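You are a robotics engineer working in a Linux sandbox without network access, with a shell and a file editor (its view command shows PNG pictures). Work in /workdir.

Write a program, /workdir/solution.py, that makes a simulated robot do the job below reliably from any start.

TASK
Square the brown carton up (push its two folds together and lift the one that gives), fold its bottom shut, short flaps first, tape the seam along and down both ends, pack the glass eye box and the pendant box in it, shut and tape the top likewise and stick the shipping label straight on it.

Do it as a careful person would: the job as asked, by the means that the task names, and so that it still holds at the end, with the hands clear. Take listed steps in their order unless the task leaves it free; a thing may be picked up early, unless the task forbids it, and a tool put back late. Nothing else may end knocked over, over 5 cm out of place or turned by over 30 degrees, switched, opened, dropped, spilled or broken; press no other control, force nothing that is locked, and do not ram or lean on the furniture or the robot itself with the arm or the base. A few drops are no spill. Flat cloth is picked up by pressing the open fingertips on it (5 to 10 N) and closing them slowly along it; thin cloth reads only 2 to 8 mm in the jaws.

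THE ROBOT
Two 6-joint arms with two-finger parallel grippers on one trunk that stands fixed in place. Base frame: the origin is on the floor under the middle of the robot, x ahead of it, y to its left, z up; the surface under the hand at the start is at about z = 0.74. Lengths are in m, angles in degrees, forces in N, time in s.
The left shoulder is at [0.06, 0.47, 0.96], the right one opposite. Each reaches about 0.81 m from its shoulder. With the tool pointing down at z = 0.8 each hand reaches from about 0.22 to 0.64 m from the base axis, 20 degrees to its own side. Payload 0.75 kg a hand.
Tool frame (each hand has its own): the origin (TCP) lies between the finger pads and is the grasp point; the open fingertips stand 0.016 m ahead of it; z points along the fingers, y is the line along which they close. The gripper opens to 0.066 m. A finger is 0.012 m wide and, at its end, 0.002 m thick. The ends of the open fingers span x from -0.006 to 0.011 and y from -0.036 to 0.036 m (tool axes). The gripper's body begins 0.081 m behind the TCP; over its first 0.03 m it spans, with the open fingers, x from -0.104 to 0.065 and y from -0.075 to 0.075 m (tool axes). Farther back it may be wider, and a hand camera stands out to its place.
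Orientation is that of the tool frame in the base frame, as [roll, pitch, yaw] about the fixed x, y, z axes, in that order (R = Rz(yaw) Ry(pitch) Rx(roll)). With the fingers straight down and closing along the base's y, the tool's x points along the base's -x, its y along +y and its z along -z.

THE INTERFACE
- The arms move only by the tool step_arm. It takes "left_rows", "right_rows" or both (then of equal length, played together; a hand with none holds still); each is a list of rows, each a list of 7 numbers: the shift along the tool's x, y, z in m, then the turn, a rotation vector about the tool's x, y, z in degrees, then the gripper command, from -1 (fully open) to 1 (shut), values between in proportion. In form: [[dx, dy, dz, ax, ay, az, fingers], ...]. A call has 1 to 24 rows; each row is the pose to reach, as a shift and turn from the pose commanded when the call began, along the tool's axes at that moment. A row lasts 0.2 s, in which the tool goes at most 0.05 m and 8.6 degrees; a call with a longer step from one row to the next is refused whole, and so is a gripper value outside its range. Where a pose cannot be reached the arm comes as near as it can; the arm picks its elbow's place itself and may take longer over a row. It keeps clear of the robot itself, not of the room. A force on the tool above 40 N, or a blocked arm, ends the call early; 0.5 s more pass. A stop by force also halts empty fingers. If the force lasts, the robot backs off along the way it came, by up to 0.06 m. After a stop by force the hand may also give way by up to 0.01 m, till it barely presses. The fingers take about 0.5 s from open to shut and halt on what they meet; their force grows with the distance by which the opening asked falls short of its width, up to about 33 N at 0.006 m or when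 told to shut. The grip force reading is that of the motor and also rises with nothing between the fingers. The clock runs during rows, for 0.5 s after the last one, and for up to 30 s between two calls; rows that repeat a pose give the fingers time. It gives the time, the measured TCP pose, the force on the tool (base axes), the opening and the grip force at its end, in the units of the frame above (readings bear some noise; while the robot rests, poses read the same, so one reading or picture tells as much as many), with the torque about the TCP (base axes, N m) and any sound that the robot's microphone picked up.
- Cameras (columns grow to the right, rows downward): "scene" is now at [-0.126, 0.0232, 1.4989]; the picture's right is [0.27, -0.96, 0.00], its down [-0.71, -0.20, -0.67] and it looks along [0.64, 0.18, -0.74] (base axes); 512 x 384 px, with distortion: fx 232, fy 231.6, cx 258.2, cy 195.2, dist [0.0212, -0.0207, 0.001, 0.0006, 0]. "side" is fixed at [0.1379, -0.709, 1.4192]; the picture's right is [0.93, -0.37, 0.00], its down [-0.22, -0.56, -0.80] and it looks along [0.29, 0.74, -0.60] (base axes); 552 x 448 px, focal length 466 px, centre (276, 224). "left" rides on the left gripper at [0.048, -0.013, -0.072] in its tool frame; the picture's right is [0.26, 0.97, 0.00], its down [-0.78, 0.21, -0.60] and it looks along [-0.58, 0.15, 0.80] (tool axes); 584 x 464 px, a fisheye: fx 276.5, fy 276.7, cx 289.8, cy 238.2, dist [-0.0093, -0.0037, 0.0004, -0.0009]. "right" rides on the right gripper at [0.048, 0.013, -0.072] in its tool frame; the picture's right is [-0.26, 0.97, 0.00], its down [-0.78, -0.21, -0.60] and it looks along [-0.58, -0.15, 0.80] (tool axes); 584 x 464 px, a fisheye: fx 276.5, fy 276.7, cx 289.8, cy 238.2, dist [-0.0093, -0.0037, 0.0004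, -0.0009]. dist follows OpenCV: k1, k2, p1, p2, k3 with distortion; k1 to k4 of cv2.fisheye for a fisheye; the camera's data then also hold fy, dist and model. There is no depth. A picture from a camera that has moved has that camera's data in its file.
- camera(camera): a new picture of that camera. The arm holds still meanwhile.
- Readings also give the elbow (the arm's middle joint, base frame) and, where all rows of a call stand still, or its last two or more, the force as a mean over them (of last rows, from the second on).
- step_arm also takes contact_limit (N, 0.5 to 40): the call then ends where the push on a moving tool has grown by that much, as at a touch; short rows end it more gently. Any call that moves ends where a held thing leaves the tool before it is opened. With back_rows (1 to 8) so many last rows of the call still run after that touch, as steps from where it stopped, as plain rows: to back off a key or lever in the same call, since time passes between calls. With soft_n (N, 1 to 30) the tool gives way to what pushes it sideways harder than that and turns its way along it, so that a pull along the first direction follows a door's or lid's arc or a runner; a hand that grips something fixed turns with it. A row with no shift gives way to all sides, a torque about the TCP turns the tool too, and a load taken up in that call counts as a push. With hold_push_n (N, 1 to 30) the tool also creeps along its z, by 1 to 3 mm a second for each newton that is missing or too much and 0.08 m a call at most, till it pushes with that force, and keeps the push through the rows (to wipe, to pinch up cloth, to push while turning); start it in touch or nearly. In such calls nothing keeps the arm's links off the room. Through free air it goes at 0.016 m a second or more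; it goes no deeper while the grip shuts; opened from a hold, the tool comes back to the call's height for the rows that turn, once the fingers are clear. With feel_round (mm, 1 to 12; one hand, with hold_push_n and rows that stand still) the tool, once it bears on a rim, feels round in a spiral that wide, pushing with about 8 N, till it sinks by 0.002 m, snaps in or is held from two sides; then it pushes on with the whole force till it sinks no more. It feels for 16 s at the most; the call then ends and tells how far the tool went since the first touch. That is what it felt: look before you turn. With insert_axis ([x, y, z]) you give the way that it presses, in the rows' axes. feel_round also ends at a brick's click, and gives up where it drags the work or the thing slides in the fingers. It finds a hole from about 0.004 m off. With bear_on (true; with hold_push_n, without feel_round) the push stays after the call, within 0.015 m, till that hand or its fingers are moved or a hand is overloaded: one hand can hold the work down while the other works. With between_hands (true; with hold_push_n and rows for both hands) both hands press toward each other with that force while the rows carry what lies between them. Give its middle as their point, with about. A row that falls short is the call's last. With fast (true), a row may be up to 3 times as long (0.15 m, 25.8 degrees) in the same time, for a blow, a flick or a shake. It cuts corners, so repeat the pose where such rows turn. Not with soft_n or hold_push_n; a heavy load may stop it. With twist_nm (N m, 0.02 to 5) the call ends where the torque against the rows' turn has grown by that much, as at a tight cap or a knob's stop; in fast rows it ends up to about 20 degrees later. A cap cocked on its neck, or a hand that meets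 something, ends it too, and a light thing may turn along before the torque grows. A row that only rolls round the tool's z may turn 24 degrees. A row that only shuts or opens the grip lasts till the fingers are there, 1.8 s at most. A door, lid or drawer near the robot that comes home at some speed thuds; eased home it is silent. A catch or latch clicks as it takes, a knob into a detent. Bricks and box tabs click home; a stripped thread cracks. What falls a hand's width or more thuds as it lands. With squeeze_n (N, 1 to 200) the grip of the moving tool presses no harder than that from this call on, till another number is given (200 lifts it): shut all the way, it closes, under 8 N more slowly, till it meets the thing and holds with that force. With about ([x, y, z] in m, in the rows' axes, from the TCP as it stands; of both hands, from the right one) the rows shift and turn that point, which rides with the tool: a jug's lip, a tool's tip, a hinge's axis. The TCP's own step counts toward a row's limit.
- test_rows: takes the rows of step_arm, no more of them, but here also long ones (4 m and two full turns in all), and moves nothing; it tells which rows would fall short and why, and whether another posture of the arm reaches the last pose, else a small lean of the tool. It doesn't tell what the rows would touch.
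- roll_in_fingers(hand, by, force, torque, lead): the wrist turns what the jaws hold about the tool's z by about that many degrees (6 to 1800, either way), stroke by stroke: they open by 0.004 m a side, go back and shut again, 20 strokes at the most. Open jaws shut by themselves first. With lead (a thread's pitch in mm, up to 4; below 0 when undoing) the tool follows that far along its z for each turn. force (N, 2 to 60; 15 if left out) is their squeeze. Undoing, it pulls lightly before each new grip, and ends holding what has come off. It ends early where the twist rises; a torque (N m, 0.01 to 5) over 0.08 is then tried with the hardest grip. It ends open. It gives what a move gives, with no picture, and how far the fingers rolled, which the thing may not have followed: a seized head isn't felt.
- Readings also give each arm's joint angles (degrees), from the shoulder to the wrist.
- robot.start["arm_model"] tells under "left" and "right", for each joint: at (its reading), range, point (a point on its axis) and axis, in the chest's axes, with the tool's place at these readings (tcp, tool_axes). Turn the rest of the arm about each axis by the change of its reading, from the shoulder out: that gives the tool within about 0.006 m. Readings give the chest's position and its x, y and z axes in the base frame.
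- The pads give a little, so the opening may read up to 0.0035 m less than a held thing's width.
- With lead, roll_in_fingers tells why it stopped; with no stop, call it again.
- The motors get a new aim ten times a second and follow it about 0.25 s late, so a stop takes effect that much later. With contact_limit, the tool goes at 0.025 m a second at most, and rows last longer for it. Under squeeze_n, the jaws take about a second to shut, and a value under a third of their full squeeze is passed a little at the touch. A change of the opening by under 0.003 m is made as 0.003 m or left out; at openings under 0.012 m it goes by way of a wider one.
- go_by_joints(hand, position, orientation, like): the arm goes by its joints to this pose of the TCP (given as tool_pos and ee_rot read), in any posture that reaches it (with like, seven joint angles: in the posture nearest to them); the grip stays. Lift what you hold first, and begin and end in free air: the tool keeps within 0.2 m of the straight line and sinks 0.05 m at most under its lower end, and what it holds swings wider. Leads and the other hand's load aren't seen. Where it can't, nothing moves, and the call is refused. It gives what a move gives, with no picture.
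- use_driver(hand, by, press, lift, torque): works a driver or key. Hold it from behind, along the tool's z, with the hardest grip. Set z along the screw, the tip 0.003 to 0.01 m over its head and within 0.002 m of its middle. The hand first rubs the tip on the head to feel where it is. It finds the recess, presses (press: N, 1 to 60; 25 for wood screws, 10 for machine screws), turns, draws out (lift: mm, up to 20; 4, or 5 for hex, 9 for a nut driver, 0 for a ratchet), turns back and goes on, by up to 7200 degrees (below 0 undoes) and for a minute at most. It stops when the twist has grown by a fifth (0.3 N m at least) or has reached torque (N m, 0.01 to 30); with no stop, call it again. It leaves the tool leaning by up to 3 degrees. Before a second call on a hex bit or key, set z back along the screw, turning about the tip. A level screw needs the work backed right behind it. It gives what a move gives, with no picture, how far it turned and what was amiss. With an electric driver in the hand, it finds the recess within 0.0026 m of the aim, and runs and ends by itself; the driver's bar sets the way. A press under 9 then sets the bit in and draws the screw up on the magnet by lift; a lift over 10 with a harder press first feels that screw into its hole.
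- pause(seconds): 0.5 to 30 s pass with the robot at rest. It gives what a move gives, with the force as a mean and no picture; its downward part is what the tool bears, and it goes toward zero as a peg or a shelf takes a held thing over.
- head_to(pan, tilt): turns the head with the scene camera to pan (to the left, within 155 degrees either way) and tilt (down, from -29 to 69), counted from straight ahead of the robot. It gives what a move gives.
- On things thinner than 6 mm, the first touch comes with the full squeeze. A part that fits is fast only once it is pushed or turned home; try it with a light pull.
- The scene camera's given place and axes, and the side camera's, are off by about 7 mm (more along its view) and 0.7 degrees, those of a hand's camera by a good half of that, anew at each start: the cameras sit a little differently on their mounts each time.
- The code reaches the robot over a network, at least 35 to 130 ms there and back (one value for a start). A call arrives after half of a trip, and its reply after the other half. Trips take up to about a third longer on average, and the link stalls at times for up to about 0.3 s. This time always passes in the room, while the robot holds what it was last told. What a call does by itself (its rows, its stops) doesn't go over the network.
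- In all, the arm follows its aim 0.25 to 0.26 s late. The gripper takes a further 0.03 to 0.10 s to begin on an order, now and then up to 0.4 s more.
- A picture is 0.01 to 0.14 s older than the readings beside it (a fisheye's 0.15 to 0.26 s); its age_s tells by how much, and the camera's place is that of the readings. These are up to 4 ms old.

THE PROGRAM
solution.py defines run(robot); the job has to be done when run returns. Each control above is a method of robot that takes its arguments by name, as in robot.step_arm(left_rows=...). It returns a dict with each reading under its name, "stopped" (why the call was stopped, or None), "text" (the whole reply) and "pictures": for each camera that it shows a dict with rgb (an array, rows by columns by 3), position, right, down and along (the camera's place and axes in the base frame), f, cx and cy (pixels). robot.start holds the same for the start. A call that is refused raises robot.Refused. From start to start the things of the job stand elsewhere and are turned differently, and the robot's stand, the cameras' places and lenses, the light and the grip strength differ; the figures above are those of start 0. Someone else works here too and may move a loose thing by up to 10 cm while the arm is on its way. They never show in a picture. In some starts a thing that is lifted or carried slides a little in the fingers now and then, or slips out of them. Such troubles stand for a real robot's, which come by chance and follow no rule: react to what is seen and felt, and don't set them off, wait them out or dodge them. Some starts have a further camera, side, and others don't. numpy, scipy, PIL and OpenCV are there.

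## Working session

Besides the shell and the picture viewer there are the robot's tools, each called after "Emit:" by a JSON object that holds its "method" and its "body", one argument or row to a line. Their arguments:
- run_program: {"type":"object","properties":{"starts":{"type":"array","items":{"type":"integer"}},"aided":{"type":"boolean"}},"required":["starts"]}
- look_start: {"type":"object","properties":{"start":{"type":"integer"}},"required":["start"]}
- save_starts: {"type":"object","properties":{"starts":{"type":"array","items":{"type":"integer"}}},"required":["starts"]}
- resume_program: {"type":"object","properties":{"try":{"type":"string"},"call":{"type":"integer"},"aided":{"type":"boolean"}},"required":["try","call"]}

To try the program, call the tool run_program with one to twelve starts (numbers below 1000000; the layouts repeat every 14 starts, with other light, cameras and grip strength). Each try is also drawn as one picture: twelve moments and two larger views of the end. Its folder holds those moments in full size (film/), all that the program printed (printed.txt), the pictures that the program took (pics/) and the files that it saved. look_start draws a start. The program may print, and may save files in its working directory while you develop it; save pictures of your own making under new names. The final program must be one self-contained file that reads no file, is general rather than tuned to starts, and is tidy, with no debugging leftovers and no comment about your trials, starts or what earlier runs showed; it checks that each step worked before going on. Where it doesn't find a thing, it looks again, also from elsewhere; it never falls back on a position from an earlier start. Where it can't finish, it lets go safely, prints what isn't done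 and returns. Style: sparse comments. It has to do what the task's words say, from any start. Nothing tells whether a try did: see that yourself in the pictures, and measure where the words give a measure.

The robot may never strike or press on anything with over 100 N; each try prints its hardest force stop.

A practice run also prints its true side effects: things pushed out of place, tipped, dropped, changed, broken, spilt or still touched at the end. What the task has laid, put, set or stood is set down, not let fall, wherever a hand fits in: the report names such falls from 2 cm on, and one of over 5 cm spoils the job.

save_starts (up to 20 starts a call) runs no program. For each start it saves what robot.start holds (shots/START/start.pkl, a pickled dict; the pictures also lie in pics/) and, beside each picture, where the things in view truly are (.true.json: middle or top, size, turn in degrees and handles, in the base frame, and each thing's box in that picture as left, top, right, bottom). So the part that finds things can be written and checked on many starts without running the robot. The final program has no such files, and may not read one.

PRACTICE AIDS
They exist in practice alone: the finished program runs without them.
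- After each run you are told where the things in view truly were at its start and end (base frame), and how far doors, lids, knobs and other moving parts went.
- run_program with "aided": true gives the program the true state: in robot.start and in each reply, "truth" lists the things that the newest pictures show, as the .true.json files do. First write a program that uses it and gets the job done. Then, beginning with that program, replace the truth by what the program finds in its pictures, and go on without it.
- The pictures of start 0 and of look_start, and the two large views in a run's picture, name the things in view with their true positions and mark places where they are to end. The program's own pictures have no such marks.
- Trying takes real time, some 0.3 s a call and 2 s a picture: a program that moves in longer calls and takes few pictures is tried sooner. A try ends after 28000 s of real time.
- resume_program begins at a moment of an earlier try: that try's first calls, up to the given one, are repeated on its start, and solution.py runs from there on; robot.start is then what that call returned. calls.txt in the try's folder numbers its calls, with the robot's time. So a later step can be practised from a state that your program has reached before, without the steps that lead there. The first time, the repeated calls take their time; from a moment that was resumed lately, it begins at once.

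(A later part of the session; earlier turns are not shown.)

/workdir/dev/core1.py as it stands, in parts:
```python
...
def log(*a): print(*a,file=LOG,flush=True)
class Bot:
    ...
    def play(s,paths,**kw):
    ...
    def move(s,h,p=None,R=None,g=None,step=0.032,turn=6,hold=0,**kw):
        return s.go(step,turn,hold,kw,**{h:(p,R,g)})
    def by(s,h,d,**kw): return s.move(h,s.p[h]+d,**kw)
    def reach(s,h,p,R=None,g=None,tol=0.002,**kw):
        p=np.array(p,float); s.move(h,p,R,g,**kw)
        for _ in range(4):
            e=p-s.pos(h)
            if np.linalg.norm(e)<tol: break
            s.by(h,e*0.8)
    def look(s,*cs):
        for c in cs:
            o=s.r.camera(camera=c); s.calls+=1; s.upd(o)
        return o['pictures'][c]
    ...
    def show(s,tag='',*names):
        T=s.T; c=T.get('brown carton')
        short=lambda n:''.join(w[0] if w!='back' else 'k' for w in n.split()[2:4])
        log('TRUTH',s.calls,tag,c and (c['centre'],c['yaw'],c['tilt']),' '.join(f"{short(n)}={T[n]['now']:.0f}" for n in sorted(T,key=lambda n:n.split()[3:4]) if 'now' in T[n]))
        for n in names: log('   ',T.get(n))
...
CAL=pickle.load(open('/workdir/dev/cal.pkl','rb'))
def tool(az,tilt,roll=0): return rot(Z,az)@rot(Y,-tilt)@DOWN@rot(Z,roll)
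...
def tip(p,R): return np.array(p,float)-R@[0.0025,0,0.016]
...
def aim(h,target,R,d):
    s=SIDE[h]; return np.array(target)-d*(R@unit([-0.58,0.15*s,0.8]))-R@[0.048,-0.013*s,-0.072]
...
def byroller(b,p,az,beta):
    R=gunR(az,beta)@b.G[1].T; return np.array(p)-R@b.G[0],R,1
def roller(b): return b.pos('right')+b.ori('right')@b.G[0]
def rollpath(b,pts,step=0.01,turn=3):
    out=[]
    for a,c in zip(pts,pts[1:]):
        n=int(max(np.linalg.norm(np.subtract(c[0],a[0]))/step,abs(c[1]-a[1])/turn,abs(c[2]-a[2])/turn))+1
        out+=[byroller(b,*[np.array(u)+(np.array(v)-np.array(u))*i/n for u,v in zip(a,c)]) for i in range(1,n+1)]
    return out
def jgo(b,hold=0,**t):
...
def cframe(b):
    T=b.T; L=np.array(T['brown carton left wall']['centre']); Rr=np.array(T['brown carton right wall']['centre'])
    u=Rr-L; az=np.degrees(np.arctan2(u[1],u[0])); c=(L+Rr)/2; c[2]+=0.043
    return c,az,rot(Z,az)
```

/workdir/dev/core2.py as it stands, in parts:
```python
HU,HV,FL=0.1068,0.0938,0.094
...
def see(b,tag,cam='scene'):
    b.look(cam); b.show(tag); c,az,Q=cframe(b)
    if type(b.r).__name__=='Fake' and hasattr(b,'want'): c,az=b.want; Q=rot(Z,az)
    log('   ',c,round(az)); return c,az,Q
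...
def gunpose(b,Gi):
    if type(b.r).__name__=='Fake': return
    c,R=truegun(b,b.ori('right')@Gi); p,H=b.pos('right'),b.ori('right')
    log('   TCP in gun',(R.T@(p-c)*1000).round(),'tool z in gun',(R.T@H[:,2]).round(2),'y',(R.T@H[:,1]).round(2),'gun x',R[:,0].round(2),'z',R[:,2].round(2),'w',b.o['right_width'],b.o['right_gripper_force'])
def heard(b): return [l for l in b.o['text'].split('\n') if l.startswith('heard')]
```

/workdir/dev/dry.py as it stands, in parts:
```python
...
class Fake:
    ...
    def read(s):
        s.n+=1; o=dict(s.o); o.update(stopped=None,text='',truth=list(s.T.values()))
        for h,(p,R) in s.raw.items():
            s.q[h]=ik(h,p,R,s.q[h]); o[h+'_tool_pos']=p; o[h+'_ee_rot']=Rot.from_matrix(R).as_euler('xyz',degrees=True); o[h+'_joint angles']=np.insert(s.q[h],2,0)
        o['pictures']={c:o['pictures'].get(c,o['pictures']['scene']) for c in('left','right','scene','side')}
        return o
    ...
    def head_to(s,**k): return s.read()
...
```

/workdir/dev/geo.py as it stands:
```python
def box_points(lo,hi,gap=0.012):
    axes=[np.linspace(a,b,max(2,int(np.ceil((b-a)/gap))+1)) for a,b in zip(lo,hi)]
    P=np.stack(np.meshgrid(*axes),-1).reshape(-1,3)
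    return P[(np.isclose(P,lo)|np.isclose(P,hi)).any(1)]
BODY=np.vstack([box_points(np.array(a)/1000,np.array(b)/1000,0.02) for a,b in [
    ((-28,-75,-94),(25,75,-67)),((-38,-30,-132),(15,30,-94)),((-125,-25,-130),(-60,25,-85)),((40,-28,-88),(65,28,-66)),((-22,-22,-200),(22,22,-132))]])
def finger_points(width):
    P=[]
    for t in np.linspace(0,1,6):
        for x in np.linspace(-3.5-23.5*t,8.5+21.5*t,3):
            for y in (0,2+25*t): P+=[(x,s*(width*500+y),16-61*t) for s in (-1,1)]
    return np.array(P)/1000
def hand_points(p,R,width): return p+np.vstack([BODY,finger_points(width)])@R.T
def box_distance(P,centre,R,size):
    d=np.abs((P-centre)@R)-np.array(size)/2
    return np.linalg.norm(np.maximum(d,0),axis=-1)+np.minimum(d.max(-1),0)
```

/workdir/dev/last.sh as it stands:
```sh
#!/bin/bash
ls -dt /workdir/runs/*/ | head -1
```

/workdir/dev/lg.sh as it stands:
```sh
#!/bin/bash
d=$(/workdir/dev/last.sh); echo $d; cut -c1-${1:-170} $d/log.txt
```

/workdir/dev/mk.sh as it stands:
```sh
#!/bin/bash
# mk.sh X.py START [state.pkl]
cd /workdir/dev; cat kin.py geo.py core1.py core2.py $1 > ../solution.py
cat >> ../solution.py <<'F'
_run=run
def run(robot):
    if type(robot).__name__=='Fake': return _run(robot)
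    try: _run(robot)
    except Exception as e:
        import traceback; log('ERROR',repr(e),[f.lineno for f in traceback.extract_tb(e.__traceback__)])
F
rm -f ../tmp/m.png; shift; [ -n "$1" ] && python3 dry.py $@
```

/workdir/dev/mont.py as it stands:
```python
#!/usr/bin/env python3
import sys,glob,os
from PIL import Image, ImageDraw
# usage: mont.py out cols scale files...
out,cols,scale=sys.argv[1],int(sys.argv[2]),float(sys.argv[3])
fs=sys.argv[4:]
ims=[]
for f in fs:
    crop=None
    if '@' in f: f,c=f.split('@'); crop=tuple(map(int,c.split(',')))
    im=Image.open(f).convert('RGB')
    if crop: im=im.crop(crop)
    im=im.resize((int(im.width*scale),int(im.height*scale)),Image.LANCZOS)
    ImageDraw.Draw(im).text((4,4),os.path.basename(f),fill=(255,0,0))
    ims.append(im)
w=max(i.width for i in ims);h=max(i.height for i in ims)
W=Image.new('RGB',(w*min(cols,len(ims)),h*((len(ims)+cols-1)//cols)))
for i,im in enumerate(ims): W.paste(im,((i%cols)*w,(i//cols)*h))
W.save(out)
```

Emit:
{"method": "resume_program", "body": {
  "try": "037_start1",
  "call": 159,
  "aided": true
}}

```text
start 1: the program ran to its end; ended at 346 s after 34 calls; force stops 0; side effects: parcel gun is still touched; picture: runs/046_start1/film.png
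truly, at the start (base frame, m): brown carton middle [0.39, -0.009, 0.742], turned -88.0 degrees; glass eye box middle [0.313, 0.257, 0.765], turned 107.0 degrees; brown carton inside top [0.352, -0.01, 0.836], turned -88.0 degrees; pendant box middle [0.423, 0.271, 0.76], turned -88.0 degrees; shipping label middle [0.579, 0.175, 0.815], turned -74.0 degrees; brown carton left bottom flap middle [0.303, 0.001, 0.749], turned to 0.0 degrees (shut 90.0, open 0.0); brown carton front bottom flap middle [0.299, -0.012, 0.742], turned to 0.0 degrees (shut 90.0, open 0.0); brown carton left wall middle [0.389, 0.004, 0.749], turned to 2.0 degrees (shut 90.0, open 0.0); brown carton back bottom flap middle [0.306, -0.197, 0.752], turned to 0.0 degrees (shut 90.0, open 0.0); brown carton back wall middle [0.396, -0.193, 0.752], turned to 178.0 degrees (shut 90.0, open 0.0); brown carton left top flap middle [0.475, 0.007, 0.749], turned to 0.0 degrees (shut 90.0, open 0.0); brown carton front top flap middle [0.48, -0.005, 0.742], turned to 0.0 degrees (shut 90.0, open 0.0); brown carton back top flap middle [0.486, -0.19, 0.752], turned to 0.0 degrees (shut 90.0, open 0.0); label feeder middle [0.604, 0.182, 0.777], turned -74.0 degrees
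truly, at the end (base frame, m): brown carton middle [0.307, -0.066, 0.876], turned -90.0 degrees; glass eye box middle [0.313, 0.257, 0.765], turned 107.0 degrees; brown carton inside top [0.401, -0.066, 0.914], turned -90.0 degrees; pendant box middle [0.423, 0.271, 0.76], turned -88.0 degrees; shipping label middle [0.579, 0.175, 0.815], turned -74.0 degrees; red tape gun middle [0.398, -0.312, 1.071], turned 88.0 degrees; brown carton left wall middle [0.401, 0.044, 0.876], turned to 92.0 degrees (shut 90.0, open 0.0); brown carton left bottom flap middle [0.403, -0.003, 0.916], turned to 90.0 degrees (shut 90.0, open 0.0); brown carton front bottom flap middle [0.354, -0.066, 0.919], turned to 90.2 degrees (shut 90.0, open 0.0); brown carton left top flap middle [0.401, 0.043, 0.79], turned to 0.6 degrees (shut 90.0, open 0.0); brown carton back bottom flap middle [0.448, -0.06, 0.919], turned to 90.2 degrees (shut 90.0, open 0.0); brown carton right bottom flap middle [0.399, -0.123, 0.916], turned to 90.0 degrees (shut 90.0, open 0.0); brown carton right wall middle [0.401, -0.17, 0.876], turned to 92.0 degrees (shut 90.0, open 0.0); brown carton front top flap middle [0.307, -0.066, 0.786], turned to -0.2 degrees (shut 90.0, open 0.0); brown carton back wall middle [0.495, -0.06, 0.876], turned to 88.0 degrees (shut 90.0, open 0.0); brown carton back top flap middle [0.494, -0.06, 0.786], turned to 1.2 degrees (shut 90.0, open 0.0)
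truly, parts that move: brown carton left bottom flap turns from 90 (shut) to 0 (open) degrees: 0 at the start, 0 to 90 on the way, 90 at the end; brown carton front bottom flap turns from 90 (shut) to 0 (open) degrees: 0 at the start, 0 to 90.3 on the way, 90.2 at the end; brown carton left wall turns from 90 (shut) to 0 (open) degrees: 2 at the start, 2 to 92 on the way, 92 at the end; brown carton back bottom flap turns from 90 (shut) to 0 (open) degrees: 0 at the start, 0 to 90.2 on the way, 90.2 at the end; brown carton back wall turns from 90 (shut) to 0 (open) degrees: 178 at the start, 88 to 178 on the way, 88 at the end; brown carton left top flap turns from 90 (shut) to 0 (open) degrees: 0 at the start, 0 to 0.6 on the way, 0.6 at the end; brown carton front top flap turns from 90 (shut) to 0 (open) degrees: 0 at the start, -2.5 to 0 on the way, -0.2 at the end; brown carton back top flap turns from 90 (shut) to 0 (open) degrees: 0 at the start, 0 to 1.2 on the way, 1.2 at the end
```

```bash
cd /workdir; dev/lg.sh 150 | grep -vE "^[0-9]+ [0-9]+ \(|^    \[" | sed 's/lb=.*fb/fb/;s/rb=.*//' ; d=$(dev/last.sh); python3 dev/mont.py tmp/m.png 2 2 $(for f in $(ls $d/pics/*left.png | tail -3); do echo $f@140,120,420,340; done) $(ls $d/pics/*side.png | tail -1)@170,60,450,280
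```

```text
/workdir/runs/046_start1/
160 309 r [ 0.406 -0.073  1.143] e [-3  4  7] [ 0 -2  0] F [-2 -6 -7] w 21.7
161 312 r [ 0.397 -0.193  1.145] e [-2  4  5] [ 0 -2  0] F [ 3  5 -2] w 21.7
162 314 r [ 0.397 -0.193  1.126] e [-2  2 13] [ 0 -3  0] F [2 4 3] w 21.7 heard: rip
163 314 r [ 0.397 -0.193  1.126] e [-2  2 13] [ 0 -3  0] F [2 3 3] w 21.7
164 317 r [ 0.398 -0.129  1.126] e [-1  1 13] [ 0 -3 -1] F [-1 -4 -3] w 21.7 heard: rip
z 0.001 ['heard: rip']
165 318 r [ 0.398 -0.129  1.126] e [-1  1 13] [ 0 -3 -1] F [-1 -4 -3] w 21.7
166 319 r [ 0.398 -0.109  1.118] e [ 1 -1 22] [ 1 -4  0] F [-1 -4  3] w 21.7 heard: rip
TRUTH 167 third ([0.31, -0.071, 0.876], -91.0, 90) fb=90 kb=90 
   roller [19.  5. 15.]
168 320 l [0.396 0.044 0.955] e [ 6  6 -6] [0 1 0] F [ 4 -4 -1] w 66.1 heard: rip
169 322 l [0.396 0.164 0.975] e [ 4  6 -4] [0 1 1] F [ 4 -3  0] w 66.1
TRUTH 170 free ([0.309, -0.066, 0.876], -90.0, 90) fb=90 kb=90 
   roller [18.  5. 15.]
171 324 l [0.269 0.168 0.989] e [ 4  4 -2] [0 1 1] F [ 2 -3 -1] w 66.1
172 325 r [ 0.398 -0.109  1.118] e [ 0  1 21] [ 1 -4 -1] F [ 0 -3  3] w 21.7
173 328 r [ 0.399 -0.029  1.113] e [ 2  0 19] [ 1 -3 -1] F [-2 -6  2] w 21.7 heard: rip, rip, rip
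TRUTH 174 end ([0.307, -0.066, 0.876], -90.0, 90) fb=90 kb=90 
   roller [-97.   9.  16.]
175 329 r [ 0.399 -0.029  1.113] e [ 2  0 19] [ 1 -3 -1] F [-2 -5  2] w 21.7
176 333 r [0.399 0.022 1.109] e [-2  2  4] [-1 -2 -1] F [-2 -7 -6] w 21.7
TRUTH 177 out ([0.307, -0.066, 0.876], -90.0, 90) fb=90 kb=90 
   roller [-175.    3.    6.]
179 334 r [0.399 0.022 1.109] e [-2  2  4] [-1 -2 -1] F [-3 -6 -6] w 21.7
180 335 r [0.399 0.006 1.101] e [ 1  4 -4] [-2 -2  0] F [ 4  8 -2] w 21.7
181 336 r [0.399 0.006 1.101] e [ 0  4 -5] [-2 -2  0] F [ 4  8 -4] w 21.7
182 337 r [ 0.399 -0.009  1.091] e [ 1  4 -3] [-2 -2  0] F [ 4  7 -4] w 21.7
183 338 r [ 0.399 -0.009  1.091] e [ 1  4 -4] [-2 -2  0] F [ 3  6 -3] w 21.7
184 339 r [ 0.399 -0.023  1.08 ] e [1 3 2] [-2 -2  0] F [ 3  6 -2] w 21.7
185 340 r [ 0.399 -0.023  1.08 ] e [0 3 1] [-1 -2  0] F [ 2  6 -2] w 21.7
186 341 r [ 0.398 -0.036  1.067] e [ 1  3 10] [ 0 -2  0] F [2 4 1] w 21.7
187 342 r [ 0.398 -0.036  1.107] e [ 2  2 -3] [-2 -2  0] F [ 1  1 -6] w 21.7
189 343 r [ 0.398 -0.086  1.127] e [1 3 1] [-2 -2  0] F [ 3  5 -3] w 21.7
190 345 r [ 0.398 -0.336  1.127] e [-1  0  7] [-1 -2  0] F [ 3  2 -2] w 21.7 heard: snap
TRUTH 191 away ([0.307, -0.066, 0.876], -90.0, 90) fb=90 kb=90 
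   roller [126.  -4.  68.]
SAVED cut call 193
```

View /workdir/tmp/m.png

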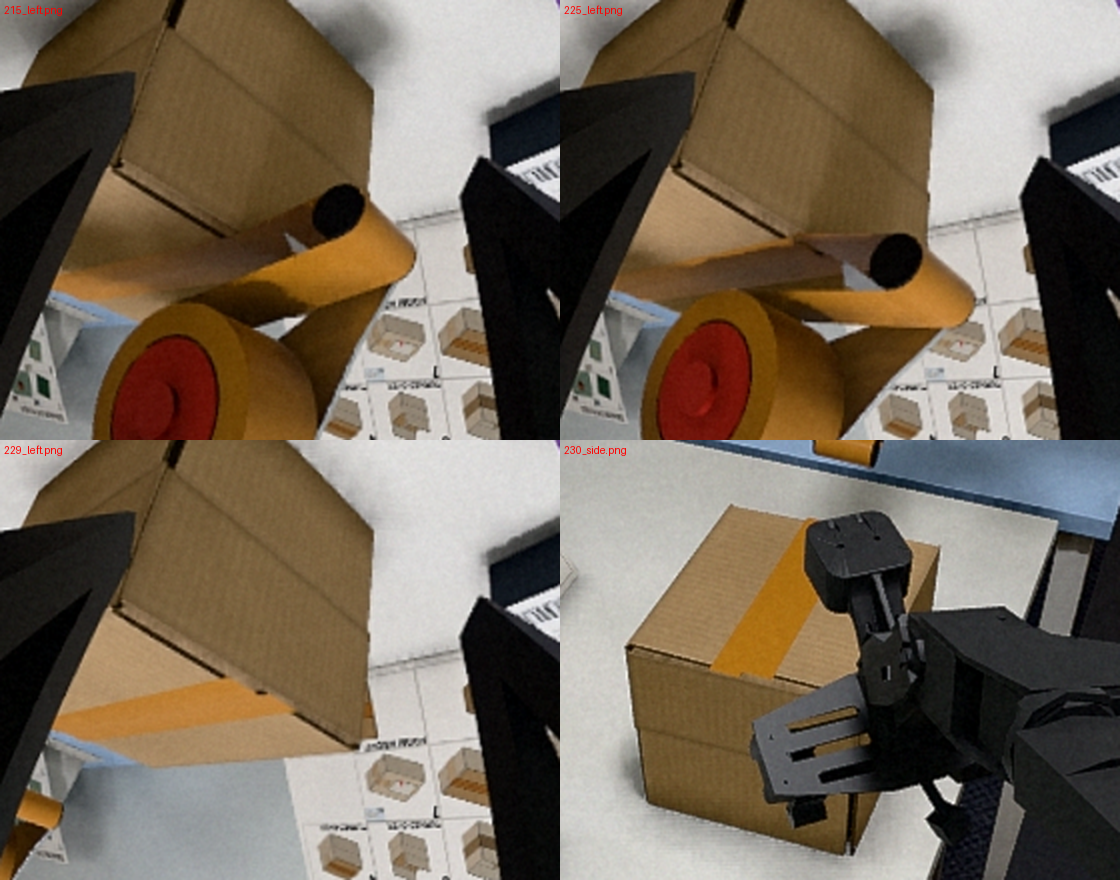

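```bash
cd /workdir
cat > dev/e26.py <<'E'
def run(robot):
    b=Bot(robot,CAL[1],'/workdir/runs/046_start1/cut.pkl'); c,az,Q=cframe(b)
    Gi=tool(0,38).T; b.G=(np.array([-0.1613,-0.0381,0.1233]),Gi); r=0.011
    P=lambda u,z:c+Q@[u,-0.009,z]
    def st(tag):
        cc,_,QQ=see(b,tag); log('   roller',(QQ.T@(roller(b)-cc)*1000).round()); gunpose(b,Gi)
        if b.o['right_width']<0.01: raise RuntimeError('lost')
    def roll(*pts,step=0.005):
        b.move('right',*byroller(b,P(*pts[0][:2]),az,pts[0][2]),step=0.01); b.play({'right':rollpath(b,[(P(u,z),az,be) for u,z,be in pts],step)})
    R=Q@tool(0,62); b.move('left',tip(c+Q@[-HU-0.05,0,0.0],R),R); b.reach('left',tip(c+Q@[-HU-0.004,0,-0.035],R),R,step=0.01)
    be=88; b.move('right',*byroller(b,P(HU+0.05,0.03),az,be)); b.move('right',*byroller(b,P(HU+0.025,-0.06),az,be)); st('near')
    for d in np.arange(0.01,0.075,0.008):
        U=HU+r-d; b.move('right',*byroller(b,P(U,-0.06),az,be),step=0.005)
        if heard(b): break
    st('press'); log('d',d)
    U=HU+r-0.022
    roll((U,-0.06,be),(U,0.008,be)); st('up')
    roll((U,0.008,be),(U-0.01,-0.004,be),(0.03,-0.004,be)); st('top')
    for be in (104,110,116,122):
        b.move('right',*byroller(b,P(0.03,-0.002),az,be))
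        if heard(b) and 'snap' in heard(b)[0]: break
    b.by('right',[0,0,0.05]); b.by('right',[0,-0.2,0.05]); st('away')
    robot.head_to(pan=-20,tilt=50); b.calls+=1
    b.by('left',[0,0.03,0.05]); R=tool(-50,60); b.move('left',tip(c+Q@[-HU-0.03,-0.07,-0.04],R),R);  b.move('left',tip(c+Q@[-HU+0.07,-0.12,-0.04],R),R); b.look('scene')
E
dev/mk.sh e26.py 1 046_start1/cut.pkl
```

```text
223 0 r [ 0.398 -0.235  1.119] e [ 0 -1  5] [0 0 0] F [0 0 0] w 66.1 
DRY FAIL RuntimeError('limit right [ 0.398  -0.4069  1.1618] [  -3.0099  -32.37    118.0787   33.1683   43.6575 -181.3543]') [275, 270] <FrameSummary file <string>, line 88 in play>
```

```bash
cd /workdir; python3 - <<'E'
s=open('dev/e26.py').read()
a=s.index("    b.by('right',[0,0,0.05]); b.by('right',[0,-0.2")
s=s[:a]+"""    b.by('right',[0,0,0.06]); st('away')
    R=tool(-1,26); p=np.array([0.52,-0.397,0.766])
    jgo(b,right=([0.47,-0.40,1.05],R,1)); b.move('right',p+[0,0,0.07]); b.move('right',p,step=0.01); b.move('right',g=-0.6,hold=2); b.by('right',[0,0,0.12]); see(b,'back'); b.show('gun','red tape gun')
    R=tool(80,35); jgo(b,right=(aim('right',P(HU,-0.02),R,0.2),R,-1)); b.look('right')
"""
open('dev/e26.py','w').write(s)
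E
dev/mk.sh e26.py 1 046_start1/cut.pkl
```

```text
228 right table 5
229 right table 5
dry ok
```

```bash
cd /workdir; ls; ls dev
```

```text
dev
pics
runs
shots
solution.py
start0
tmp
cal.pkl
cam.py
core0.py
core1.py
core2.py
dry.py
e0.py
e1.py
e10.py
e11.py
e12.py
e13.py
e14.py
e15.py
e16.py
e17.py
e18.py
e19.py
e2.py
e20.py
e21.py
e22.py
e23.py
e24.py
e25.py
e26.py
e3.py
e4.py
e5.py
e6.py
e7.py
e8.py
e9.py
fit0.py
geo.py
kin.py
last.sh
lg.sh
mk.sh
mont.py
plan.py
```

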